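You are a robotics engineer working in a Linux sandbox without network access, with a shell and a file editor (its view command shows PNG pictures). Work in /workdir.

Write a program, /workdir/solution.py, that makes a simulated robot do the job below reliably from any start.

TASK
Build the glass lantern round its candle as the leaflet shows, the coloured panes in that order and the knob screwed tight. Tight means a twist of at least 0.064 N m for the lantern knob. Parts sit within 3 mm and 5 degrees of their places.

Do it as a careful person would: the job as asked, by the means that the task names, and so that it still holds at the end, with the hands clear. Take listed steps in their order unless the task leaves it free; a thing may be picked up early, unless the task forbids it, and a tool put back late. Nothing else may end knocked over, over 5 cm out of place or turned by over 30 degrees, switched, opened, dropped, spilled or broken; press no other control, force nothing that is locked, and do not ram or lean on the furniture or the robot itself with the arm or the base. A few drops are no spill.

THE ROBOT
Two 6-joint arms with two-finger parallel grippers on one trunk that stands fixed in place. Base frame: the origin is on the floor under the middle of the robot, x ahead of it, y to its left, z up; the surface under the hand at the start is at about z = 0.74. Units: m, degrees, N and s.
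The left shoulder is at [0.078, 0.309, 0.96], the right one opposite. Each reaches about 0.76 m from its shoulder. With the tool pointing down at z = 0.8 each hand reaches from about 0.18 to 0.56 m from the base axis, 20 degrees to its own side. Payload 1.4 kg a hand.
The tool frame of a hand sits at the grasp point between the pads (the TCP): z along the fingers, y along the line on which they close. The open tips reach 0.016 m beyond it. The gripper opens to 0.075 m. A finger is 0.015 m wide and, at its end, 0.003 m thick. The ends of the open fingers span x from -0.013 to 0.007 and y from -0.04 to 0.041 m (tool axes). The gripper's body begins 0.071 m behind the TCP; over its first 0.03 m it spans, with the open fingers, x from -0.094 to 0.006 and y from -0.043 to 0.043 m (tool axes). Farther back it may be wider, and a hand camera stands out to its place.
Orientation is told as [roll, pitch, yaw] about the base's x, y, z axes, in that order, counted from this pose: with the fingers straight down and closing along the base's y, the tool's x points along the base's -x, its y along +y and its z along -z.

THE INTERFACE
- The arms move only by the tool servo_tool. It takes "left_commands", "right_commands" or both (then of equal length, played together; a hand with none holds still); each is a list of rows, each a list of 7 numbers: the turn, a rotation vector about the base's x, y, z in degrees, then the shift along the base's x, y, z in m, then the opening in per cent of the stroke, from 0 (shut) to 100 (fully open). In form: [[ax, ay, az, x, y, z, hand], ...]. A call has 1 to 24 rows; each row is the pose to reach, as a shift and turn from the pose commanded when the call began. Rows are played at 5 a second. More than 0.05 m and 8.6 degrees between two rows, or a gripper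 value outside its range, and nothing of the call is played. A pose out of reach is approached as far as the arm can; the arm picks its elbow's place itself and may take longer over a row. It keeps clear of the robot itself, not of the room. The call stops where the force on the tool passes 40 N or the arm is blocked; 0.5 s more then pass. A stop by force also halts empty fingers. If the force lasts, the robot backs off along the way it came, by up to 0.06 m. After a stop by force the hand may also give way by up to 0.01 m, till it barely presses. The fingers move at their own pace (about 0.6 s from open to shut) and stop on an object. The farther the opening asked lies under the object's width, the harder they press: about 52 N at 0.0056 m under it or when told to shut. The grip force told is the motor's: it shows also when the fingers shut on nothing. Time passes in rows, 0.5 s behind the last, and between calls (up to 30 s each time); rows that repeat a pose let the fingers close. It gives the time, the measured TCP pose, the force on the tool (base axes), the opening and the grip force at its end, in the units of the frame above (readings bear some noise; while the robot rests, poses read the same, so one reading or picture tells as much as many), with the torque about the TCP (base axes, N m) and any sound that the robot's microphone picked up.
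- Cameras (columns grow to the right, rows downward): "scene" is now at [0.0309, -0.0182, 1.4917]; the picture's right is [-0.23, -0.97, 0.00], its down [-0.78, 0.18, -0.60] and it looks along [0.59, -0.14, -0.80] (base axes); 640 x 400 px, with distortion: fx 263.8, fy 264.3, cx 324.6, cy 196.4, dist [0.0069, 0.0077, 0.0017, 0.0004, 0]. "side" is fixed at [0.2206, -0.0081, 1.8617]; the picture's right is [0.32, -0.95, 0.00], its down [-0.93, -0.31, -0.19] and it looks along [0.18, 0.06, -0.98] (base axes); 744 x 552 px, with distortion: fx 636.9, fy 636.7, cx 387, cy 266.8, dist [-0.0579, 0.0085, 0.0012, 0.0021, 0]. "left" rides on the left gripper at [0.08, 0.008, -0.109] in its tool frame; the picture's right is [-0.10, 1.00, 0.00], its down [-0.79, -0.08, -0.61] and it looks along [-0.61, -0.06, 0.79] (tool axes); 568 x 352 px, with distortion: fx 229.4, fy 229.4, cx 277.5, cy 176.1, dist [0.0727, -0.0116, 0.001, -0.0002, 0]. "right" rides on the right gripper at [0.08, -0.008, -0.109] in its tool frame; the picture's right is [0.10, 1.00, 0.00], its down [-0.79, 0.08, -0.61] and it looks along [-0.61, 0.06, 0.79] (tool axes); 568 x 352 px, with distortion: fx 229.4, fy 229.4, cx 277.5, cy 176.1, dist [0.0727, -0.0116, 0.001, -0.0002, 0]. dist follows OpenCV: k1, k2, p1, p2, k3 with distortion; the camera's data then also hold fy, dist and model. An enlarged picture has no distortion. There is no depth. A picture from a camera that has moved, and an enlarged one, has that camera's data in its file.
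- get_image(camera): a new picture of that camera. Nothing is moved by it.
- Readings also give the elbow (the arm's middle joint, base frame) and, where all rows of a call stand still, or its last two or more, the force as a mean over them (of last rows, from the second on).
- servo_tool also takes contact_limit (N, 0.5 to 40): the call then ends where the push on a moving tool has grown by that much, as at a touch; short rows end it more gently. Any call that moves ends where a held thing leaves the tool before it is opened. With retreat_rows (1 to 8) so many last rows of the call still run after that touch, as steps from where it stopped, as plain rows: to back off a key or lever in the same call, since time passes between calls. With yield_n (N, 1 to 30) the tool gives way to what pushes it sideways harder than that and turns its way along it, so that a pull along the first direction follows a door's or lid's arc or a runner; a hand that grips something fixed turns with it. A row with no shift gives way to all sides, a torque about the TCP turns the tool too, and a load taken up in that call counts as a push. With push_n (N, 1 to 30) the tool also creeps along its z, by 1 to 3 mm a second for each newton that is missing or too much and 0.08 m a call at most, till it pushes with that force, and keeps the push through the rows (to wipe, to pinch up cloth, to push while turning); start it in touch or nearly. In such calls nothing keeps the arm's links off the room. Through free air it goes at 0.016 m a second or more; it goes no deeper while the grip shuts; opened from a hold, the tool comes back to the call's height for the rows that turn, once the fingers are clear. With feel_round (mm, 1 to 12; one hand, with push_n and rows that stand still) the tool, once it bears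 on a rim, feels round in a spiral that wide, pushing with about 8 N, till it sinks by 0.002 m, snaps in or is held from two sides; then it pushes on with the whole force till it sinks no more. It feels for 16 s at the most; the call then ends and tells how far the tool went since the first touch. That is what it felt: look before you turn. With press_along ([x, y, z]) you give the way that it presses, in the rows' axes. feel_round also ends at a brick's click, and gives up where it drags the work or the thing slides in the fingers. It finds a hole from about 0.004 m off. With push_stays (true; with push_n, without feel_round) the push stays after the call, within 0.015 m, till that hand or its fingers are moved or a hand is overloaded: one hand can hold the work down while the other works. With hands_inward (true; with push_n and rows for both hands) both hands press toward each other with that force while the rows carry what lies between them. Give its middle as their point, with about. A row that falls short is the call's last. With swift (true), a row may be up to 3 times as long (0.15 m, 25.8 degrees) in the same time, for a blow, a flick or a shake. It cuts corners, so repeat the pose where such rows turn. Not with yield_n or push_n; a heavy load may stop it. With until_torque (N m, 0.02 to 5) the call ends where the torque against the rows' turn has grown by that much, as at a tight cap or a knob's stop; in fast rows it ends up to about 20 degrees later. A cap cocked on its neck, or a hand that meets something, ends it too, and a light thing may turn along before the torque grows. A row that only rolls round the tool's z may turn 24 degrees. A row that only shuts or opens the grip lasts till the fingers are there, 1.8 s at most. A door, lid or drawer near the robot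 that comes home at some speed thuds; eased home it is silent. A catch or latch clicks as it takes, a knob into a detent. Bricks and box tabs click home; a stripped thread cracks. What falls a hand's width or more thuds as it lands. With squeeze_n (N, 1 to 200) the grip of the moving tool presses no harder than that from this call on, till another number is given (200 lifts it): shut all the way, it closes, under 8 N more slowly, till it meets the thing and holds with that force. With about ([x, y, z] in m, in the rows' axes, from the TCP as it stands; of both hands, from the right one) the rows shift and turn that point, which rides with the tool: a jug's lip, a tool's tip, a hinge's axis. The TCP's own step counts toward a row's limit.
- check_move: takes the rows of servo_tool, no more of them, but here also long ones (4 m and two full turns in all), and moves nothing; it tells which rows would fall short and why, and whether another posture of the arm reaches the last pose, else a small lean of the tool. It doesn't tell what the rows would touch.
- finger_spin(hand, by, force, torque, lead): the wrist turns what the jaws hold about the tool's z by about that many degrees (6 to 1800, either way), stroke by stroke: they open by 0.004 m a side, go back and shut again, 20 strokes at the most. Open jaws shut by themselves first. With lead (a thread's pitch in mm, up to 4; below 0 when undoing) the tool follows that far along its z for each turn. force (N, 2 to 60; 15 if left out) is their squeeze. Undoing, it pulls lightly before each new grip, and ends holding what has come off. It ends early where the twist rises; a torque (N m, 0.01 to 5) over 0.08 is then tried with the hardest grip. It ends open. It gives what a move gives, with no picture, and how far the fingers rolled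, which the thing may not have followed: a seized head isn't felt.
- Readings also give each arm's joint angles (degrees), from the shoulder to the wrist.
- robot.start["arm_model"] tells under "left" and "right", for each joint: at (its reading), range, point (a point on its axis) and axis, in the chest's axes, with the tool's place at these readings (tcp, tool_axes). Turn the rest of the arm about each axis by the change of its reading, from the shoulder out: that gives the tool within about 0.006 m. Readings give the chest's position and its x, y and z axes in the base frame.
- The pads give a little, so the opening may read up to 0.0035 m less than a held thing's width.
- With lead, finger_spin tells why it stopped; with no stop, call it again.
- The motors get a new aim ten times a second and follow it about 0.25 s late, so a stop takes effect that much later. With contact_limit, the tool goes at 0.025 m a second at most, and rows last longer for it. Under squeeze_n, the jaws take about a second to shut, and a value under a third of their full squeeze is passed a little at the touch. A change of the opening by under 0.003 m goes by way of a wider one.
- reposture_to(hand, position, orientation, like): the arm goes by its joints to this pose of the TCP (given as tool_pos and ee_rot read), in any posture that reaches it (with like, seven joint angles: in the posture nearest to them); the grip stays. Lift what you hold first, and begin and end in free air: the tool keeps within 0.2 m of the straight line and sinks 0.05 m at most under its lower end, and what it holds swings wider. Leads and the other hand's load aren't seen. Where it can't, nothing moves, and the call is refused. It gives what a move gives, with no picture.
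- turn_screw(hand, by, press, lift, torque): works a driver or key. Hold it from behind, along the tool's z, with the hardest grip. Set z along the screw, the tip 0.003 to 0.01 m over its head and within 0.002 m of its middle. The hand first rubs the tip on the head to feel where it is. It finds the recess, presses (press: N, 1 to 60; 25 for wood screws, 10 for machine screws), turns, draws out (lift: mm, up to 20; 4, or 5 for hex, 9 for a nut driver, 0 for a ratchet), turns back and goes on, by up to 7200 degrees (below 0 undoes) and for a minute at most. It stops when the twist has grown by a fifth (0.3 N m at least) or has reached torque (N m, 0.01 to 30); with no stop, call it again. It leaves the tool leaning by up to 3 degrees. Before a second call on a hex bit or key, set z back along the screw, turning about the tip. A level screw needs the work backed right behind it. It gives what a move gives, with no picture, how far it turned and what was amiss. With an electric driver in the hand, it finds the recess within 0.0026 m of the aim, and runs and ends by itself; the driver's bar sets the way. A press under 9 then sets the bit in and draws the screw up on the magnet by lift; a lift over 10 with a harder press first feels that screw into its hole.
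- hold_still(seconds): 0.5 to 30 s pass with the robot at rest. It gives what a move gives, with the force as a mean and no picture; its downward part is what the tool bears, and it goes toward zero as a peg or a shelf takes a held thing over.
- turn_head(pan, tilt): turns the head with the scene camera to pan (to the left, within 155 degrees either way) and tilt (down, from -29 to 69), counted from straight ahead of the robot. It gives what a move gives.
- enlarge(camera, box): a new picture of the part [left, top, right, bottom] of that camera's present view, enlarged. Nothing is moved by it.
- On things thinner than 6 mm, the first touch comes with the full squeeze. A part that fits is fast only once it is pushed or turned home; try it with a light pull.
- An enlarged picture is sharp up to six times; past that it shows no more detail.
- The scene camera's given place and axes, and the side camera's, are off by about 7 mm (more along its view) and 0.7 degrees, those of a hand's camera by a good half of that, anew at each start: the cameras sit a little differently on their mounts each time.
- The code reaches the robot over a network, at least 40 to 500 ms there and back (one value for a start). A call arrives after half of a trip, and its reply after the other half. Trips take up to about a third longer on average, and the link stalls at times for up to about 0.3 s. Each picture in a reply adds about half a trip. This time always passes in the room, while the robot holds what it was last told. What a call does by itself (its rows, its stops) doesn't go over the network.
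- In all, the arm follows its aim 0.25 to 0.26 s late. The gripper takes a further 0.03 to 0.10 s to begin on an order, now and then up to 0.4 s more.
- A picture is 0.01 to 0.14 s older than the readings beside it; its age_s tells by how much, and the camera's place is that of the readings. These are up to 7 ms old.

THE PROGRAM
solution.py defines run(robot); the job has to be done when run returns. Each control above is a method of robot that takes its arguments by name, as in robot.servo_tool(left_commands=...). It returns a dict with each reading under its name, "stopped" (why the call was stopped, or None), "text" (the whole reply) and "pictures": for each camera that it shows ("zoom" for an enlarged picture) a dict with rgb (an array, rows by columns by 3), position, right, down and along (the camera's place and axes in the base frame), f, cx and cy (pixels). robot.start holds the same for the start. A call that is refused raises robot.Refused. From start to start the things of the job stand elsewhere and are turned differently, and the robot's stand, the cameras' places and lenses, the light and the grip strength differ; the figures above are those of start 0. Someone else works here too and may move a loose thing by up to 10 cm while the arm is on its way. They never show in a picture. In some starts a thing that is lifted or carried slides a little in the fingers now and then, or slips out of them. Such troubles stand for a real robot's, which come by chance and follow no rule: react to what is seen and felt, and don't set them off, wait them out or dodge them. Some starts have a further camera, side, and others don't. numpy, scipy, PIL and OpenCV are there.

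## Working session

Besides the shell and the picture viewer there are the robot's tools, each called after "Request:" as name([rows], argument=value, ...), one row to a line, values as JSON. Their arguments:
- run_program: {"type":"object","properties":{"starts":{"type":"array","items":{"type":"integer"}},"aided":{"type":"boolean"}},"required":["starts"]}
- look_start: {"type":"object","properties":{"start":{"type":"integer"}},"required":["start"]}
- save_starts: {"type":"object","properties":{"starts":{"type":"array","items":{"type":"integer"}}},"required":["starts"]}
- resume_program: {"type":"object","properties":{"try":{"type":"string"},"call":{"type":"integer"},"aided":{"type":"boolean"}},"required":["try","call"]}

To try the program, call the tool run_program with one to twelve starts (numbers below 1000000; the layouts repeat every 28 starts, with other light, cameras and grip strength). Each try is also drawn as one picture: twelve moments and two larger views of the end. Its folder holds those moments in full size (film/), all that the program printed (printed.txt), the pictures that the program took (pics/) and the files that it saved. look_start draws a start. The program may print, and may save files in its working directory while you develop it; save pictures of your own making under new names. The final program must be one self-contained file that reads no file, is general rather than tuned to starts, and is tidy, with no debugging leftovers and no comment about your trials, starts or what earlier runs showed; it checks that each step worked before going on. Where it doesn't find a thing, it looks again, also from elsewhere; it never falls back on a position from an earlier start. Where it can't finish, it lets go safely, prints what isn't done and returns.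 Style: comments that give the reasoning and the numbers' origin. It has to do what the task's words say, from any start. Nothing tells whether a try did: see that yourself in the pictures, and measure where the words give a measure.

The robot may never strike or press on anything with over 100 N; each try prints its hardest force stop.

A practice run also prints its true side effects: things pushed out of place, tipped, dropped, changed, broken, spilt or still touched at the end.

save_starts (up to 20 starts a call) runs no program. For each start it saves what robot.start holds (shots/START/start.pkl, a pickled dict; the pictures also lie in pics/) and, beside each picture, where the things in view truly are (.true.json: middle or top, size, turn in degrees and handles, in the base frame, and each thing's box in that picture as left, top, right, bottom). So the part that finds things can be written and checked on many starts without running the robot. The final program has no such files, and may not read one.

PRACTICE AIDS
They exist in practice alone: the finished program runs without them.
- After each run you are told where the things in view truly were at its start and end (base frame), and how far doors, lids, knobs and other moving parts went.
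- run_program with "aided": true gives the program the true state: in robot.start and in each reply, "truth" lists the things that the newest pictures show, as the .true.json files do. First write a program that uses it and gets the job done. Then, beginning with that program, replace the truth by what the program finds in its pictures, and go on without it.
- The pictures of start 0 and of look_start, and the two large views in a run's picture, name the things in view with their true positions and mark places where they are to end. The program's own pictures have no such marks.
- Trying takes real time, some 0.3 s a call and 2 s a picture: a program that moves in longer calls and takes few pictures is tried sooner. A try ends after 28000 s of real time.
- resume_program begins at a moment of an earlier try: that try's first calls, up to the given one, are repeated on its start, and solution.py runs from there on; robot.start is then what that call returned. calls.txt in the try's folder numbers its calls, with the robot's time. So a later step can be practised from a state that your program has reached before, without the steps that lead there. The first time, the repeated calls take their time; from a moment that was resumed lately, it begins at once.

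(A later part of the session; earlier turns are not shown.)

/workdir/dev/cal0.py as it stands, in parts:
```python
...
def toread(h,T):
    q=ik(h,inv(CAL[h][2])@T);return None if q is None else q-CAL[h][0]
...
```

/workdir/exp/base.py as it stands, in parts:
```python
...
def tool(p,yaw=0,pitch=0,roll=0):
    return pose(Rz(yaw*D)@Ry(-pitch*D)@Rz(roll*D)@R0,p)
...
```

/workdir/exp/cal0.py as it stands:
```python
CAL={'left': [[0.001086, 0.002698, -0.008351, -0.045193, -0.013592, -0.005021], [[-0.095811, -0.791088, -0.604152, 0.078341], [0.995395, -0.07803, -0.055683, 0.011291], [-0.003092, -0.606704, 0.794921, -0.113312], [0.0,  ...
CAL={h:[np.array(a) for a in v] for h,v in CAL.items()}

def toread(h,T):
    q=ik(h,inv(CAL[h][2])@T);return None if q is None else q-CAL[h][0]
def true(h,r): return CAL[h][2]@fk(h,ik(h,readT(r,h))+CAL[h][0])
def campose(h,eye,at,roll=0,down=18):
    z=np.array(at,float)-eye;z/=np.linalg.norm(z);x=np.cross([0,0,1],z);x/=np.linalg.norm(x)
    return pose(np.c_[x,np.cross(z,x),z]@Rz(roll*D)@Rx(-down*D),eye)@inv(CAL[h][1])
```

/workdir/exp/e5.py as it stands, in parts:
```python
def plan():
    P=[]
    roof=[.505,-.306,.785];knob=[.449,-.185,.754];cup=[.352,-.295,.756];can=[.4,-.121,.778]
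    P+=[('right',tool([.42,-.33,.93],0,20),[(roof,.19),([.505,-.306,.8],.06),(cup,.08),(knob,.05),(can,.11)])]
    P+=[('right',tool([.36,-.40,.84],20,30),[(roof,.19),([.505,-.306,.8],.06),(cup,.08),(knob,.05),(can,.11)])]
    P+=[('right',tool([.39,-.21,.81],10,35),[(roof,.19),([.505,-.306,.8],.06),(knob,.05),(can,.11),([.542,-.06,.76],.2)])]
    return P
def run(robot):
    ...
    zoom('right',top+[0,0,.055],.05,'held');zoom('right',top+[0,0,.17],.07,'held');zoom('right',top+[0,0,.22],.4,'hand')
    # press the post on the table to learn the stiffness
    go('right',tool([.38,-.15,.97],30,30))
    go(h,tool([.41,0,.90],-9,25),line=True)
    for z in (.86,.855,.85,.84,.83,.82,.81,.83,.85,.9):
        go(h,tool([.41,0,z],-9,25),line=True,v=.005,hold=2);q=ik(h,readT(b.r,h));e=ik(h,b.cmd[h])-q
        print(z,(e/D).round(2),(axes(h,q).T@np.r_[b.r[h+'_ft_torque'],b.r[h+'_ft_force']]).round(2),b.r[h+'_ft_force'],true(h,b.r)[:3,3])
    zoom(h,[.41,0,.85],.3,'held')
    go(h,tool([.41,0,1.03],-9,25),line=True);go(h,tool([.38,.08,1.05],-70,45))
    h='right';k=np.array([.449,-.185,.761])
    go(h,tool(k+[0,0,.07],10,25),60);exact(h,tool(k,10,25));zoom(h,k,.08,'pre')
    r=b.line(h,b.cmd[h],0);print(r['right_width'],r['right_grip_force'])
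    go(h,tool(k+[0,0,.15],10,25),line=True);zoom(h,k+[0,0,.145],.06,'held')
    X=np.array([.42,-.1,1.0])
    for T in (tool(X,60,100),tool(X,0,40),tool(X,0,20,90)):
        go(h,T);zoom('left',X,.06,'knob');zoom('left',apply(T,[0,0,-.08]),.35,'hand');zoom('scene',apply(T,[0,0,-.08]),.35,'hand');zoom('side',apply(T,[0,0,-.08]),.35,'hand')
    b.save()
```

```bash
cd /workdir && cat src/00_head.py src/10_geometry.py dev/lib.py dev/mont.py dev/summ.py
```

```text
"""Builds the glass lantern."""
import cv2
import numpy as np
from scipy.spatial.transform import Rotation


# ---------------------------------------------------------------- geometry

MM = 1e-3
DEG = np.pi / 180
UP = np.array([0.0, 0.0, 1.0])
norm = np.linalg.norm
inv = np.linalg.inv


def turn(vector):
    return cv2.Rodrigues(np.asarray(vector, float))[0]


def turn_vector(matrix):
    return Rotation.from_matrix(matrix).as_rotvec()


def pose(R=np.eye(3), p=(0, 0, 0)):
    T = np.eye(4)
    T[:3, :3], T[:3, 3] = R, p
    return T


def placed(x, y, z, yaw=0.0):
    return pose(turn(UP * yaw), (x, y, z))


def shifted(T, by):
    return pose(p=by) @ T


def heading(T):
    return np.arctan2(T[1, 0], T[0, 0])


def apply(T, points):
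    return np.asarray(points, float) @ T[:3, :3].T + T[:3, 3]


def from_twist(d):
    return pose(turn(d[:3]), d[3:])


def to_twist(T):
    return np.r_[turn_vector(T[:3, :3]), T[:3, 3]]


def spread(degrees, mm):
    """Standard deviations of a pose: three turns, then three shifts."""
    return np.r_[np.ones(3) * degrees * DEG, np.ones(3) * mm * MM]


# ---------------------------------------------------------------- arm kinematics
# Lengths and ranges are those of robot.start["arm_model"], restated for the
# posture with the upper arm upright, the forearm level and the tool down.

SIDE = {"left": 1, "right": -1}
JOINT_AXES = (2, 1, 1, 1, 0, 2)
JOINT_OFFSETS = np.array([[0, 0, 0], [0.02, 0, 0], [0, 0, 0.264], [0.245, 0, 0.06],
                          [0, 0, -0.074], [0, 0, 0]])
TOOL_DOWN = np.diag([-1.0, 1.0, -1.0])
WRIST_TO_TCP = pose(TOOL_DOWN, (-0.044, 0, -0.1663))
JOINT_MIN = np.array([-148, -88, -88, -178, -88, -118]) * DEG
JOINT_MAX = np.array([148, 118, 85, -2, 88, 118]) * DEG


def shoulder(hand):
    return np.array([0.06, 0.3 * SIDE[hand], 0.96])


def link_frames(hand, q):
    """Frames of the six links and of the tool, for one posture or many."""
    q = np.asarray(q)
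    T, frames = pose(p=shoulder(hand)), []
    for j, axis in enumerate(JOINT_AXES):
        a, b = (axis + 1) % 3, (axis + 2) % 3
        step = np.empty(q.shape[:-1] + (4, 4))
        step[...] = pose(p=JOINT_OFFSETS[j])
        step[..., a, a] = step[..., b, b] = np.cos(q[..., j])
        step[..., b, a] = np.sin(q[..., j])
        step[..., a, b] = -step[..., b, a]
        T = T @ step
        frames.append(T)
    return frames + [T @ WRIST_TO_TCP]


def forward(hand, q):
    return link_frames(hand, q)[-1]


def inverse(hand, T):
    """Elbow-up joint angles for one tool pose or many; NaN where it is too far."""
    W = T @ inv(WRIST_TO_TCP)
    x, y, z = np.moveaxis(W[..., :3, 3] - shoulder(hand), -1, 0)
    q1 = np.arctan2(y, x)
    c, s = np.cos(q1)[..., None], np.sin(q1)[..., None]
    outward = c * W[..., 0, :3] + s * W[..., 1, :3]
    across = c * W[..., 1, :3] - s * W[..., 0, :3]
    pitch = np.arctan2(outward[..., 2], W[..., 2, 2])
    q5 = -np.arcsin(np.clip(across[..., 2], -1, 1))
    q6 = np.arctan2(across[..., 0], across[..., 1])
    lead, upper, fore, drop = norm(JOINT_OFFSETS[1:5], axis=1)
    out, up = np.hypot(x, y) - lead + drop * np.sin(pitch), z + drop * np.cos(pitch)
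    cosine = (out ** 2 + up ** 2 - upper ** 2 - fore ** 2) / (2 * upper * fore)
    bend = np.arccos(np.where(np.abs(cosine) < 1, cosine, np.nan))
    q2 = np.arctan2(out, up) - np.arctan2(fore * np.sin(bend), upper + fore * np.cos(bend))
    q3 = bend - np.arctan2(JOINT_OFFSETS[3, 0], JOINT_OFFSETS[3, 2])
    return np.stack([q1, q2, q3, pitch - q2 - q3, q5, q6], -1)


def joint_room(q):
    """How far the nearest joint is from its end, or the elbow from straight."""
    straight = q[..., 2] + 60 * DEG
    room = np.minimum(np.minimum(q - JOINT_MIN, JOINT_MAX - q).min(-1), straight)
    return np.nan_to_num(room, nan=-1.0)


def jacobian(hand, q, point):
    """Turn and shift of a point that rides with the tool, per radian of each joint."""
    frames = link_frames(hand, q)
    axes = np.array([F[:3, k] for F, k in zip(frames, JOINT_AXES)])
    levers = apply(frames[-1], point) - np.array([F[:3, 3] for F in frames[:6]])
    return np.r_[axes.T, np.cross(axes, levers).T]


def read_pose(reply, hand):
    R = Rotation.from_euler("xyz", reply[hand + "_ee_rot"], degrees=True).as_matrix()
    return pose(R @ TOOL_DOWN, reply[hand + "_tool_pos"])


def read_joints(reply, hand):
    """The joint readings, sharpened by the tool's: 0.1 degree is nearly 1 mm there."""
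    a, s = reply[hand + "_joint angles"], SIDE[hand]
    q = np.array([-s * a[0], a[1], a[3] - 90, a[4] - 90, s * (a[5] - 90), s * a[6]]) * DEG
    T, told = forward(hand, q), read_pose(reply, hand)
    gap = np.r_[turn_vector(told[:3, :3] @ T[:3, :3].T), told[:3, 3] - T[:3, 3]]
    weight = 0.04 * DEG / spread(0.04, 0.06)
    J = jacobian(hand, q, (0, 0, 0)) * weight[:, None]
    return q + np.linalg.solve(J.T @ J + np.eye(6), J.T @ (gap * weight))
import sys; sys.path.insert(0,'/workdir/dev')
exec(open('/workdir/exp/base.py').read()); exec(open('/workdir/exp/vis.py').read())
from mont import mont
def base_shape(w=150,h=26,pitch=110,sock=12.5,rr=24.2):
    s=Shape();s.prism(rect(w),26-h,26,foot=False)
    for x,y in rect(pitch): s.loop(rect(sock,sock,x,y),26)
    s.ring(rr,26);return s
def tpose(t): return pose(Rz(t['yaw']*D),[*t['centre'][:2],t['foot_top_z'][0]])
def shapefit(fn,par,free,obs):
    """obs: (view, fit); linear solve for shape parameters with the poses marginalised"""
    A=np.zeros((len(free),len(free)));b=np.zeros(len(free))
    shapes=[fn(**par)]+[fn(**{**par,k:par[k]+.01}) for k in free]
    for v,f in obs:
        eye=inv(f['T'])[:3,3];R=[]
        for s in shapes:
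            S,_=s.segments(eye);X=S[f['k'],0]+f['t'][:,None]*(S[f['k'],1]-S[f['k'],0])
            R.append(((f['hit']-v.px(apply(f['T'],X)))*f['n']).sum(1))
        Js=np.array([(R[0]-r)/.01 for r in R[1:]]).T;J=jac(v,f['T'],X,f['n']);w=f['w']
        Hi=inv(J.T@(J*w[:,None])+f.get('prior',np.eye(6)*1));B=Js.T@(J*w[:,None])
        A+=Js.T@(Js*w[:,None])-B@Hi@B.T;b+=Js.T@(w*R[0])-B@Hi@(J.T@(w*R[0]))
    A+=np.eye(len(free))*.1
    d=np.linalg.solve(A,b);sd=np.sqrt(np.diag(inv(A)))
    print({k:'%.2f+-%.2f'%(par[k]+x,e) for k,x,e in zip(free,d,sd)})
    return {**par,**{k:par[k]+x for k,x in zip(free,d)}}
import sys
from PIL import Image, ImageDraw
def mont(files,out,cols=2,w=None):
    ims=[Image.open(f).convert('RGB') if isinstance(f,str) else Image.fromarray(f) for f in files]
    if w: ims=[i.resize((w,int(i.height*w/i.width)),Image.LANCZOS) for i in ims]
    W=max(i.width for i in ims);H=max(i.height for i in ims)
    rows=(len(ims)+cols-1)//cols
    M=Image.new('RGB',(W*cols,H*rows))
    for k,i in enumerate(ims):
        M.paste(i,(W*(k%cols),H*(k//cols)))
        if isinstance(files[k],str): ImageDraw.Draw(M).text((W*(k%cols)+2,H*(k//cols)+2),files[k].split('/')[-1],fill=(0,255,0))
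    M.save(out)
if __name__=='__main__':
    mont(sys.argv[4:],sys.argv[1],int(sys.argv[2]),int(sys.argv[3]))
import json,glob,pickle,sys
import numpy as np
odd=set()
for s in [int(a) for a in sys.argv[1:]] or range(28):
    th={}
    for f in glob.glob(f'shots/{s}/pics/*.true.json'):
        for t in json.load(open(f))['things']:
            if 'size' not in t: odd.add(json.dumps(t)); continue
            th[(t['name'],tuple(t['centre']))]=t
    d=pickle.load(open(f'shots/{s}/start.pkl','rb'))
    def g(n):
        l=[t for k,t in th.items() if n in k[0]]
        if not l: return '-'
        c=np.mean([t['centre'] for t in l],0)
        return '%.2f,%5.2f,%4d'%(c[0],c[1],l[0]['yaw'])
    panes=sorted([t for k,t in th.items() if 'glass pane' in k[0]],key=lambda t:t['centre'][1])
    p=d['pictures']
    print('%2d'%s,'base',g('lantern base'),'post',g('grooved'),'pane',g('glass pane'),''.join(t['name'][0] for t in panes),'roof',g('roof'),'cup',g('brass')[:10],'can',g('cream')[:10],'knob',g('knob')[:10],'f',p['scene']['f'],p['left']['f'],p['right']['f'],p['left']['rgb'].shape[:2],p['scene']['position'].round(2), p['side']['position'].round(2) if 'side' in p else None)
```

View /workdir/start0/pics/000_scene.png

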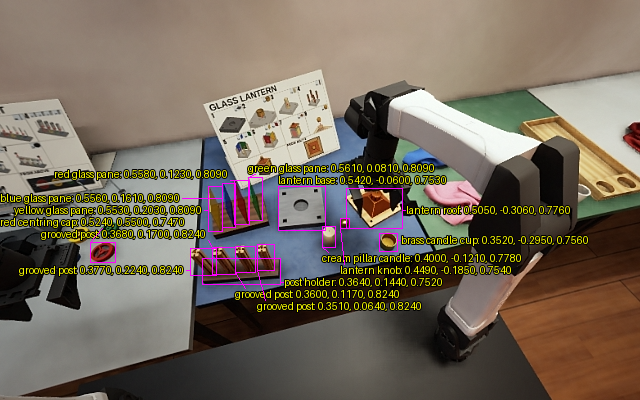

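```bash
cd /workdir && python3 dev/summ.py && cat > /tmp/t.py <<'E'
exec(open('exp/base.py').read());exec(open('exp/vis.py').read());exec(open('exp/cal0.py').read());exec(open('exp/e5.py').read())
X=np.array([.42,-.1,1.0])
for h,T,_ in plan(): print(h,toread(h,T))
for n,T in dict(a=tool(X,60,100),a2=tool([.45,-.05,1.0],45,90),b=tool(X,0,40),c=tool(X,0,20,90),d=tool([.38,-.07,.92],70,70),e=tool([.38,-.07,.99],60,50),f=tool([.38,-.15,.97],30,30)).items(): print(n,toread('right',T))
top=np.array([.351,.064,.865])
for T in (tool(top+[0,0,.16],-9,25),tool([.41,0,1.03],-9,25),tool([.38,.08,1.05],-70,45),tool([.41,0,.81],-9,25)): print(toread('left',T))
E
python3 /tmp/t.py
```

```text
 0 base 0.54,-0.06, -97 post 0.36, 0.14, -99 pane 0.56, 0.14,   4 grby roof 0.51,-0.31, -71 cup 0.35,-0.29 can 0.40,-0.12 knob 0.45,-0.18 f 263.8 229.4 229.4 (352, 568) [ 0.03 -0.02  1.49] [ 0.22 -0.01  1.86]
 1 base 0.42,-0.03,  12 post 0.38, 0.22, -92 pane 0.53, 0.22, -11 grby roof 0.51,-0.27,  23 cup 0.37,-0.23 can 0.57, 0.07 knob 0.37,-0.15 f 329.2 229.4 229.4 (352, 568) [ 0.03 -0.    1.48] [0.13 0.56 1.62]
 2 base 0.54, 0.04,  -9 post 0.35, 0.27, -86 pane 0.59, 0.28,  38 grby roof 0.58,-0.17, 100 cup 0.38,-0.15 can 0.40, 0.06 knob 0.45,-0.14 f 327.3 229.4 229.4 (352, 568) [0.03 0.01 1.49] [ 0.78 -0.46  1.51]
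 3 base 0.40,-0.04, -80 post 0.32, 0.20, -80 pane 0.50, 0.20,  38 grby roof 0.53,-0.22,  92 cup 0.25,-0.06 can 0.26, 0.05 knob 0.40,-0.18 f 304.4 229.4 229.4 (352, 568) [0.02 0.01 1.48] [0.67 0.61 1.63]
 4 base 0.48, 0.11, -96 post 0.33, 0.29, -92 pane 0.49, 0.30,  -5 grby roof 0.51,-0.11,  19 cup 0.35, 0.14 can 0.33,-0.22 knob 0.32,-0.15 f 280.8 229.4 229.4 (352, 568) [0.02 0.02 1.48] [0.71 0.6  1.5 ]
 5 base 0.42,-0.07,-166 post 0.32, 0.18,-105 pane 0.48, 0.14, -15 grby roof 0.54,-0.31, -11 cup 0.26,-0.23 can 0.41,-0.26 knob 0.34,-0.28 f 274.4 229.4 229.4 (352, 568) [ 0.02 -0.01  1.47] [0.64 0.75 1.48]
 6 base 0.45, 0.04, 117 post 0.33, 0.27,-123 pane 0.51, 0.26,  -3 grby roof 0.51,-0.19, -49 cup 0.34,-0.15 can 0.29, 0.02 knob 0.28,-0.19 f 282.6 229.4 229.4 (352, 568) [0.02 0.01 1.48] [ 0.77 -0.9   1.57]
 7 base 0.52, 0.05, -84 post 0.35, 0.24, -88 pane 0.56, 0.26,  11 grby roof 0.51,-0.19, 179 cup 0.35,-0.03 can 0.29,-0.24 knob 0.38,-0.18 f 260.8 229.4 229.4 (352, 568) [0.02 0.   1.48] [0.64 0.62 1.48]
 8 base 0.59,-0.14, 107 post 0.38, 0.11, -74 pane 0.57, 0.11,  30 grby roof 0.59,-0.33,  86 cup 0.36,-0.25 can 0.42,-0.10 knob 0.41,-0.35 f 291.1 229.4 229.4 (352, 568) [ 0.03 -0.    1.49] [0.07 0.42 1.66]
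 9 base 0.54,-0.10, 155 post 0.32, 0.09, -79 pane 0.49, 0.15,  31 grby roof 0.52,-0.36,-102 cup 0.38,-0.10 can 0.30,-0.37 knob 0.33,-0.21 f 293.6 229.4 229.4 (352, 568) [ 0.02 -0.01  1.48] [0.8  0.46 1.65]
10 base 0.55, 0.05,  63 post 0.38, 0.17, -94 pane 0.62, 0.28, -18 grby roof 0.53,-0.16,  67 cup 0.38,-0.21 can 0.40, 0.01 knob 0.34,-0.08 f 315.1 229.4 229.4 (352, 568) [0.03 0.   1.48] [0.66 0.78 1.48]
11 base 0.51,-0.10, -36 post 0.33, 0.12, -81 pane 0.55, 0.12, -24 grby roof 0.50,-0.33, -66 cup 0.34,-0.32 can 0.34,-0.09 knob 0.34,-0.19 f 265.5 229.4 229.4 (352, 568) [ 0.03 -0.    1.49] [0.78 0.56 1.56]
12 base 0.54, 0.15, -81 post 0.30, 0.26, -93 pane 0.47, 0.36,   3 grby roof 0.56,-0.05, -89 cup 0.34,-0.09 can 0.40, 0.02 knob 0.58,-0.16 f 295.5 229.4 229.4 (352, 568) [0.03 0.01 1.48] [-0.1   0.92  1.72]
13 base 0.50, 0.10, -77 post 0.36, 0.22, -94 pane 0.57, 0.31,   9 grby roof 0.48,-0.09,  -2 cup 0.29, 0.20 can 0.30,-0.15 knob 0.36,-0.01 f 242.7 229.4 229.4 (352, 568) [0.02 0.03 1.49] [-0.08  1.    1.57]
14 base 0.56,-0.03,-168 post 0.40, 0.18, -89 pane 0.53, 0.20,  10 grby roof 0.45,-0.23, 118 cup 0.35, 0.03 can 0.37,-0.04 knob 0.29,-0.17 f 268.3 229.4 229.4 (352, 568) [ 0.02 -0.01  1.48] [ 0.59 -0.58  1.49]
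15 base 0.47, 0.12,-120 post 0.31, 0.33, -87 pane 0.48, 0.34,   2 grby roof 0.49,-0.10, 105 cup 0.25, 0.02 can 0.30, 0.10 knob 0.31,-0.06 f 302.6 229.4 229.4 (352, 568) [0.02 0.02 1.48] [-0.19  1.16  2.03]
16 base 0.53, 0.05,-103 post 0.38, 0.20, -98 pane 0.59, 0.26,  -1 grby roof 0.60,-0.16,  29 cup 0.42,-0.10 can 0.35, 0.01 knob 0.45,-0.21 f 334.3 229.4 229.4 (352, 568) [0.03 0.01 1.49] [0.28 0.87 1.91]
17 base 0.46,-0.02, -92 post 0.32, 0.20, -86 pane 0.48, 0.21,   5 grby roof 0.47,-0.28,  86 cup 0.32,-0.06 can 0.48,-0.17 knob 0.28,-0.28 f 300.5 229.4 229.4 (352, 568) [ 0.02 -0.01  1.48] [0.73 0.43 1.52]
18 base 0.56, 0.15,  87 post 0.37, 0.32,-107 pane 0.60, 0.35, -12 grby roof 0.62,-0.09,-139 cup 0.38, 0.11 can 0.41, 0.00 knob 0.42,-0.15 f 296.0 229.4 229.4 (352, 568) [0.03 0.02 1.49] [0.57 0.83 1.54]
19 base 0.42,-0.12,  12 post 0.29, 0.10,-100 pane 0.45, 0.14,  25 grby roof 0.47,-0.34, 108 cup 0.29,-0.07 can 0.27,-0.25 knob 0.34,-0.36 f 299.2 229.4 229.4 (352, 568) [ 0.03 -0.02  1.49] [0.2  0.52 1.69]
20 base 0.53, 0.11, -93 post 0.37, 0.27,-105 pane 0.61, 0.31,  -3 grby roof 0.55,-0.11,-105 cup 0.40,-0.10 can 0.35, 0.02 knob 0.37, 0.09 f 251.8 229.4 229.4 (352, 568) [0.03 0.02 1.49] [0.4  0.79 1.4 ]
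21 base 0.53, 0.00, -84 post 0.35, 0.17, -84 pane 0.53, 0.19,  -4 grby roof 0.60,-0.22, 178 cup 0.40,-0.23 can 0.38,-0.12 knob 0.48,-0.15 f 333.6 229.4 229.4 (352, 568) [ 0.03 -0.    1.48] [0.54 0.67 1.62]
22 base 0.51, 0.14, -98 post 0.31, 0.33, -90 pane 0.55, 0.36,   4 grby roof 0.52,-0.10, -74 cup 0.35, 0.12 can 0.37, 0.03 knob 0.35,-0.09 f 332.7 229.4 229.4 (352, 568) [0.02 0.02 1.49] [-0.09  1.04  1.59]
23 base 0.53, 0.06,  -7 post 0.39, 0.13, -85 pane 0.54, 0.24,   6 grby roof 0.54,-0.26,  41 cup 0.60,-0.10 can 0.40,-0.21 knob 0.37,-0.08 f 282.6 229.4 229.4 (352, 568) [ 0.02 -0.01  1.48] [0.16 0.58 1.66]
24 base 0.57, 0.05,   8 post 0.36, 0.25, -98 pane 0.54, 0.30,  -8 grby roof 0.48,-0.15, 170 cup 0.64,-0.13 can 0.40, 0.08 knob 0.34,-0.18 f 287.0 229.4 229.4 (352, 568) [0.03 0.01 1.48] [0.21 0.59 1.63]
25 base 0.53, 0.12, -22 post 0.31, 0.33,-100 pane 0.51, 0.34, -19 grby roof 0.56,-0.09, -50 cup 0.36, 0.18 can 0.31, 0.05 knob 0.35,-0.00 f 250.1 229.4 229.4 (352, 568) [0.02 0.03 1.48] [0.8  0.6  1.52]
26 base 0.43, 0.10,  90 post 0.40, 0.30, -75 pane 0.55, 0.32,  -3 grby roof 0.57,-0.10,  11 cup 0.34,-0.03 can 0.30, 0.20 knob 0.55, 0.03 f 252.9 229.4 229.4 (352, 568) [0.02 0.02 1.48] [0.53 0.77 1.44]
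27 base 0.48, 0.06,   0 post 0.33, 0.18, -85 pane 0.47, 0.26, -10 grby roof 0.45,-0.12,-164 cup 0.31,-0.24 can 0.43,-0.26 knob 0.32,-0.11 f 302.1 229.4 229.4 (352, 568) [0.02 0.   1.48] [0.05 1.02 1.5 ]
right [-0.0903  0.1927  0.2356 -0.7897  0.0399  0.0877]
right [-0.4266  0.1059  0.759  -1.2675  0.3671  0.7064]
right [ 0.2876  0.1808  0.8874 -1.6919 -0.0571 -0.091 ]
a None
a2 [ 0.4551  0.1001  0.9174 -2.6065  0.3345 -0.0014]
b [ 0.6118  0.1235  0.129  -0.8715 -0.3719 -0.4904]
c [ 0.6812  0.3672 -0.2201 -0.4404 -0.2113  0.924 ]
d [ 0.3458  0.0481  0.9176 -2.0393  0.8128  0.3877]
e [ 0.4916 -0.0698  0.4644 -1.2038  0.4225  0.3811]
f [ 0.4269 -0.0097  0.3367 -0.8651  0.0555  0.0864]
[-0.7068  0.2349 -0.1819 -0.3867  0.2305  0.513 ]
[-0.7303  0.6881 -0.8812 -0.1357  0.2393  0.5353]
[-0.4338  0.0715  0.0275 -0.669  -0.518  -0.6091]
[-0.733   0.7027 -0.0043 -1.0267  0.2403  0.5379]
```

```bash
cd /workdir && sed -i 's/for T in (tool(X,60,100),tool(X,0,40),tool(X,0,20,90)):/for T in (tool([.45,-.07,1.0],45,90),tool(X,0,40),tool(X,0,20,90)):\n        X=T[:3,3]/' exp/e5.py && sed -i 's/go(h,tool(\[.38,.08,1.05\],-70,45))/go(h,tool([.36,.12,1.03],-70,65))/' exp/e5.py && cat exp/base.py exp/vis.py exp/cal0.py exp/e5.py > solution.py && python3 -c "
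exec(open('solution.py').read());print(toread('left',tool([.36,.12,1.03],-70,65)))"
```

```text
[-0.2118 -0.2111  0.5735 -1.1719 -0.8674 -0.5789]
```

Request:
run_program(starts=[0], aided=true)

```text
start 0: the program ran to its end; ended at 116 s after 83 calls; force stops 0; side effects: lantern post is still touched; picture: runs/010_start0/film.png
truly, at the start (base frame, m): lantern base middle [0.542, -0.06, 0.753], turned -97.0 degrees; grooved post middle [0.377, 0.224, 0.824], turned -99.0 degrees; grooved post middle [0.368, 0.17, 0.824], turned -99.0 degrees; grooved post middle [0.36, 0.117, 0.824], turned -99.0 degrees; grooved post middle [0.351, 0.064, 0.824], turned -99.0 degrees; red glass pane middle [0.558, 0.123, 0.809], turned 4.0 degrees; yellow glass pane middle [0.553, 0.203, 0.809], turned 4.0 degrees; green glass pane middle [0.561, 0.081, 0.809], turned 4.0 degrees; blue glass pane middle [0.556, 0.161, 0.809], turned 4.0 degrees; brass candle cup middle [0.352, -0.295, 0.756], turned 34.0 degrees; cream pillar candle middle [0.4, -0.121, 0.778], turned 85.0 degrees; lantern roof middle [0.505, -0.306, 0.776], turned -71.0 degrees; lantern knob middle [0.449, -0.185, 0.754], turned 88.0 degrees; red centring cap middle [0.524, 0.55, 0.747], turned -90.0 degrees; blue centring cap middle [0.524, 0.635, 0.747], turned -90.0 degrees; post holder middle [0.364, 0.144, 0.752], turned -99.0 degrees
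truly, at the end (base frame, m): lantern base middle [0.542, -0.06, 0.753], turned -97.0 degrees; grooved post middle [0.377, 0.224, 0.824], turned -100.0 degrees; grooved post middle [0.368, 0.171, 0.824], turned -100.0 degrees; grooved post middle [0.359, 0.118, 0.824], turned -99.0 degrees; grooved post middle [0.363, 0.102, 0.991], turned -159.0 degrees; red glass pane middle [0.558, 0.123, 0.809], turned 4.0 degrees; yellow glass pane middle [0.553, 0.203, 0.809], turned 4.0 degrees; green glass pane middle [0.561, 0.081, 0.809], turned 4.0 degrees; blue glass pane middle [0.556, 0.161, 0.809], turned 4.0 degrees; brass candle cup middle [0.352, -0.295, 0.756], turned 34.0 degrees; cream pillar candle middle [0.4, -0.121, 0.778], turned 85.0 degrees; lantern roof middle [0.505, -0.306, 0.776], turned -71.0 degrees; lantern knob middle [0.355, -0.175, 0.754], turned 84.0 degrees; post holder middle [0.363, 0.144, 0.752], turned -100.0 degrees; pane holder middle [0.557, 0.142, 0.754], turned -86.0 degrees; leaflet middle [0.826, -0.037, 0.873], turned -73.0 degrees
time: 27.9
left_tool_pos: [0.3545, 0.0702, 0.8636]
left_ee_rot: [1.4, -23.6, -9.1]
left_ft_force: [0.2, 0.0, 1.1]
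left_mean force: [0.12, 0.09, 0.74]
left_ft_torque: [0.0, 0.01, 0.04]
left_width: 0.019
left_grip_force: 52.2
left_joint angles: [40.6, 17.6, 0.0, 111.5, 31.1, 103.3, 29.5]
left_elbow: [0.135, 0.2336, 1.2109]
right_tool_pos: [0.3801, -0.0689, 0.9911]
right_ee_rot: [-0.4, -50.5, 60.2]
right_ft_force: [-0.6, -0.7, -0.1]
right_mean force: [0.23, -0.09, 0.12]
right_ft_torque: [-0.02, 0.02, 0.0]
right_width: 0.0751
right_grip_force: 0.1
right_joint angles: [28.2, -3.5, 0.0, 116.7, 20.9, 66.2, -21.7]
right_elbow: [0.0643, -0.299, 1.2235]
left joints allow a turn about the tool's z of: [40.0, -90.0]
chest position: [-0.0, 0.0, 0.9601]
chest axes: [[1.0, 0.0, 0.0], [0.0, 1.0, 0.0], [0.0, 0.0, 1.0]]
head pan, tilt: [-13.2, 53.0]
0.86 [-0.13  0.82  0.31 -0.56  0.32  0.11] [ 0.03 -0.33 -0.39 -0.17 -0.01 -0.02] [0.7, -0.4, 0.7] [ 0.4106 -0.0003  0.8674]
0.855 [-0.14  0.82  0.29 -0.55  0.32  0.12] [-0.1  -0.1  -0.27 -0.21 -0.03  0.  ] [0.5, -0.6, 0.0] [ 0.4107 -0.0003  0.8624]
0.85 [-0.1   0.79  0.3  -0.54  0.31  0.08] [-0.05 -0.01  0.11  0.13 -0.01 -0.02] [-0.4, 0.2, 0.2] [ 0.4106 -0.0007  0.8572]
0.84 [-0.21  1.55  1.07 -1.93  0.35  0.12] [ 0.08 -2.04 -1.11  0.09  0.1  -0.07] [-0.3, 0.5, 5.2] [ 0.4112 -0.0001  0.8558]
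0.83 [-0.11  2.3   1.96 -3.11 -0.08  0.13] [-0.08 -3.75 -1.91  0.26  0.09 -0.09] [-1.4, 0.9, 9.6] [ 0.4129 -0.0011  0.8552]
0.82 [-0.11  3.24  2.1  -2.42 -0.91  0.43] [ 0.22 -4.19 -2.11  0.28  0.3  -0.17] [-1.2, 1.6, 10.7] [ 0.4189 -0.0032  0.8543]
0.81 [-0.15  3.87  2.48 -1.59 -2.02  0.74] [-0.22 -5.31 -2.86  0.06  0.21 -0.15] [-1.8, 0.9, 13.0] [ 0.4269 -0.0052  0.8527]
0.83 [-0.15  2.06  0.73  2.06 -2.08  0.76] [ 0.58 -2.64 -1.44 -0.06  0.4  -0.12] [0.0, 1.6, 6.2] [ 0.4272 -0.0052  0.8532]
0.85 [-0.15  0.54 -0.5   1.44 -0.71  0.23] [-0.04 -0.07  0.09  0.09  0.03 -0.02] [-0.5, 0.3, 0.2] [ 0.4153 -0.0001  0.8533]
0.9 [-0.22 -0.92 -0.84  0.62 -0.34  0.19] [ 0.01  0.25  0.22  0.06 -0.02  0.01] [-0.2, 0.2, -0.6] [0.4099 0.0041 0.8891]
0.0 40.0
```

```bash
cd /workdir && ls runs/010_start0/pics | grep png | tr '\n' ' ' && cd runs/010_start0/pics && python3 /workdir/dev/mont.py /workdir/view/a.png 3 568 $(ls *zoom*.png | head -15)
```

```text
000_left.png 000_right.png 000_scene.png 000_side.png 002_zoom.png 003_zoom.png 004_zoom.png 005_zoom.png 006_zoom.png 009_zoom.png 010_zoom.png 011_zoom.png 012_zoom.png 013_zoom.png 015_zoom.png 016_zoom.png 017_zoom.png 018_zoom.png 019_zoom.png 031_zoom.png 032_zoom.png 037_zoom.png 038_zoom.png 039_zoom.png 040_zoom.png 041_zoom.png 045_zoom.png 046_zoom.png 047_zoom.png 065_zoom.png 078_zoom.png 082_zoom.png 086_zoom.png 087_zoom.png 088_zoom.png 089_zoom.png 093_zoom.png 094_zoom.png 095_zoom.png 096_zoom.png 099_zoom.png 100_zoom.png 101_zoom.png 102_zoom.png 
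```

View /workdir/view/a.png

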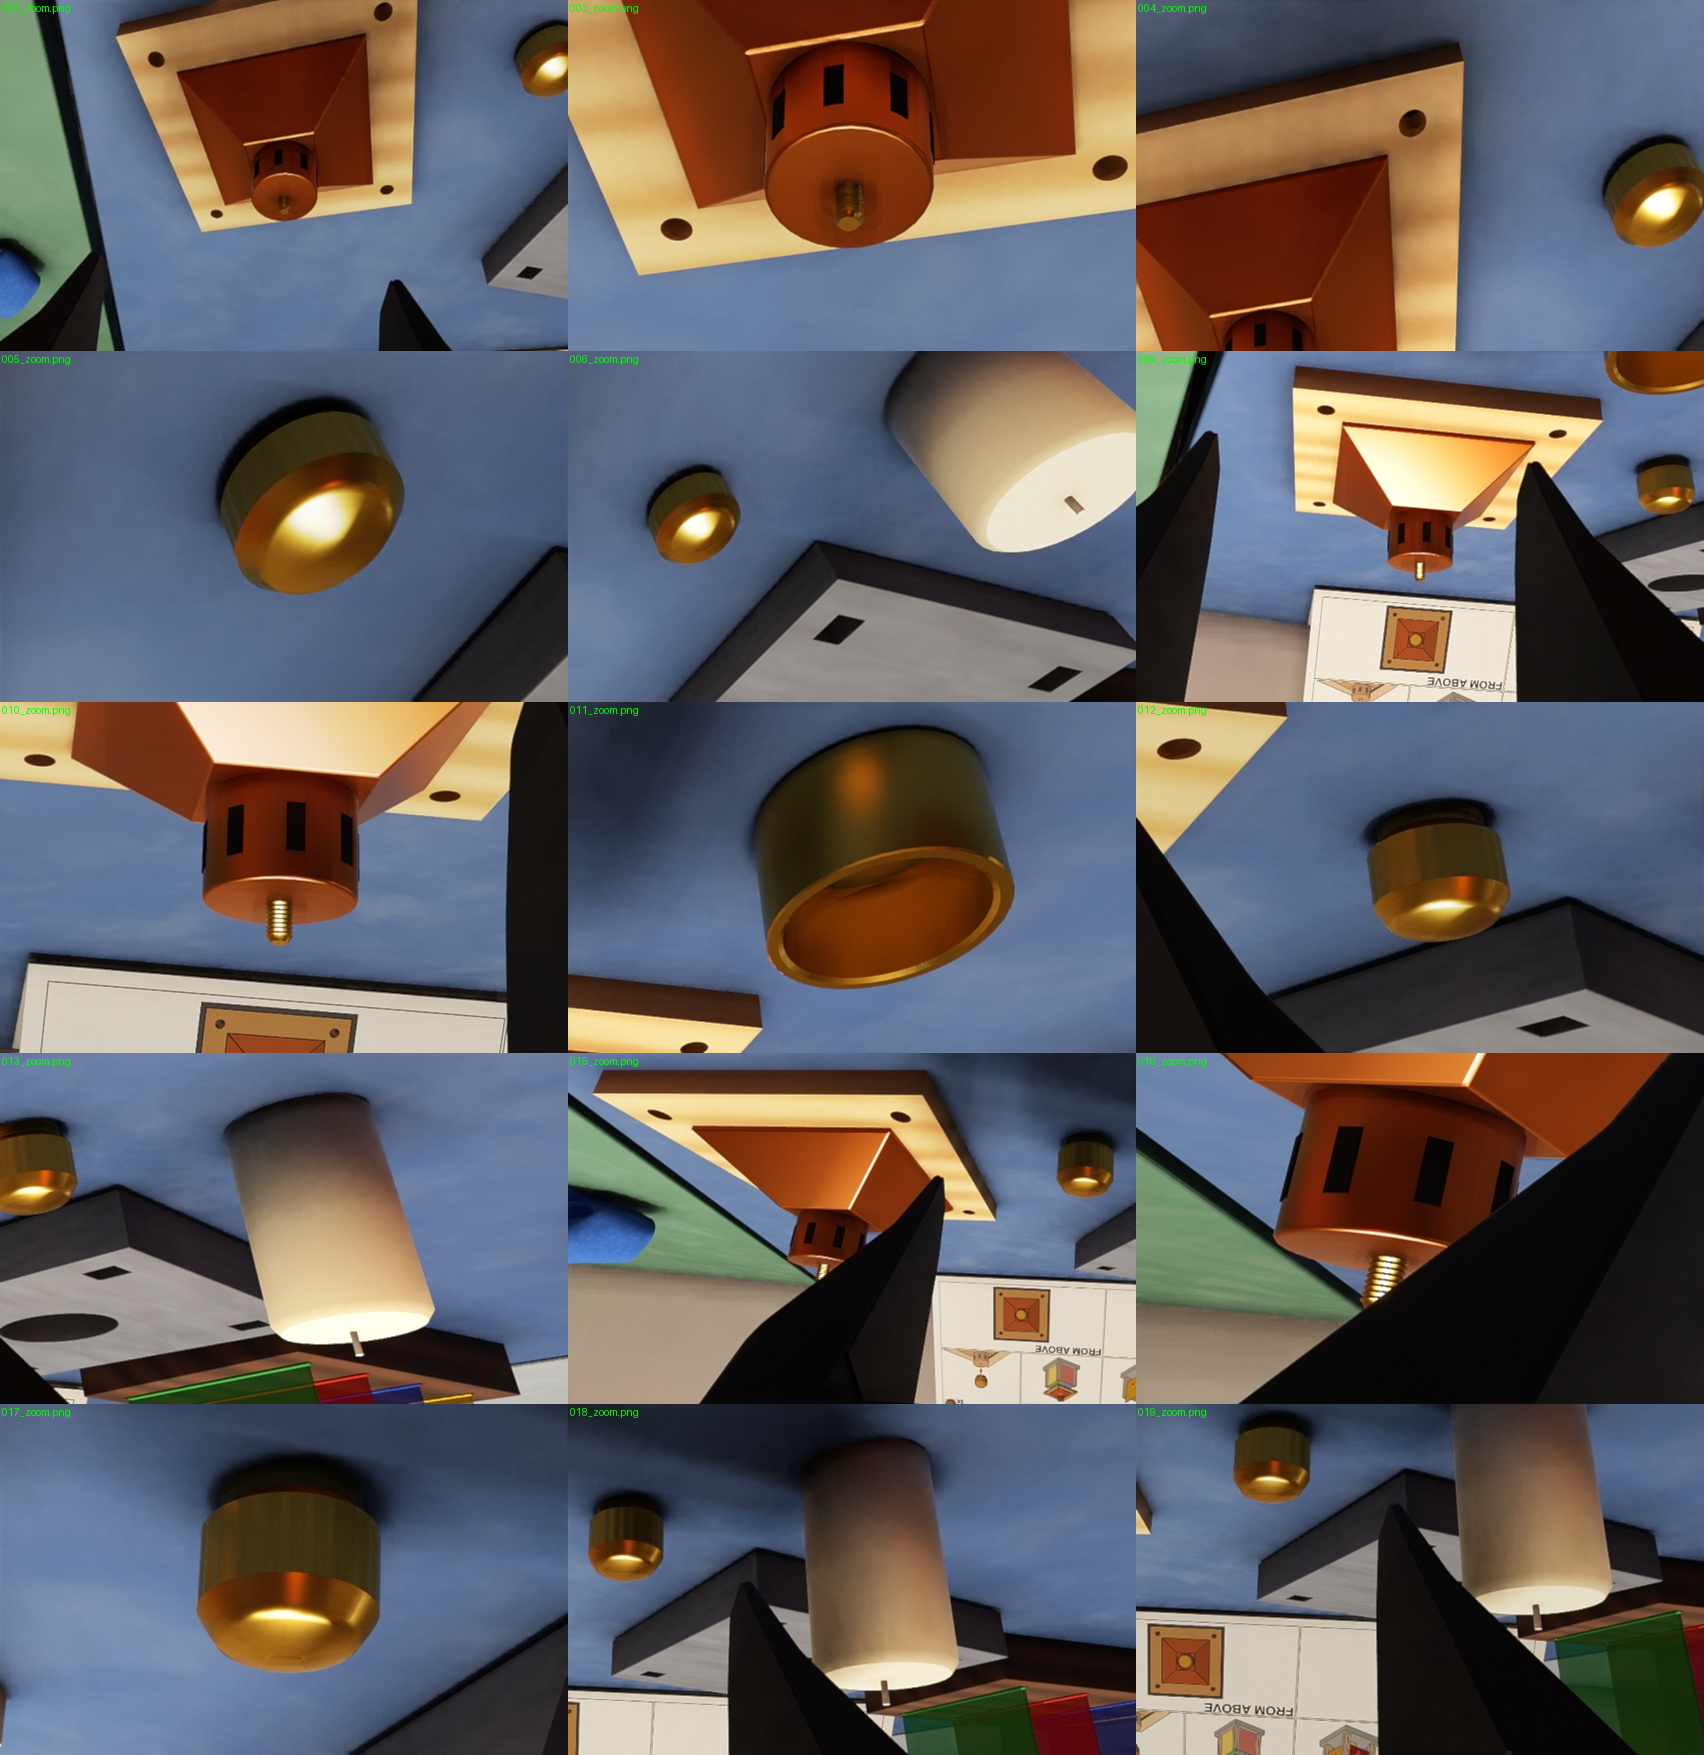

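```bash
cd /workdir/runs/010_start0/pics && python3 /workdir/dev/mont.py /workdir/view/a.png 3 568 $(ls *zoom*.png | tail -n +16 | head -12) && python3 /workdir/dev/mont.py /workdir/view/b.png 3 568 087_zoom.png 088_zoom.png 089_zoom.png 094_zoom.png 095_zoom.png 096_zoom.png 100_zoom.png 101_zoom.png 102_zoom.png; cd /workdir; python3 -c "
import pickle
L=pickle.load(open('runs/010_start0/log.pkl','rb'))
for e in L:
    for t in e['truth'] or []:
        if 'knob' in t['name']: print(e['n'],e['kind'],e['time'],t['centre'],e['right_tool_pos'])
" | awk '{k=$4$5; if(k!=p){print l; print} p=k; l=$0}'
```

```text
1 move 1.9 [0.449, -0.185, 0.754] [0.4204, -0.3299, 0.9357]
59 move 83.6 [0.449, -0.185, 0.754] [0.4492, -0.1795, 0.8382]
60 move 85.9 [0.355, -0.175, 0.754] [0.4503, -0.181, 0.7694]
```

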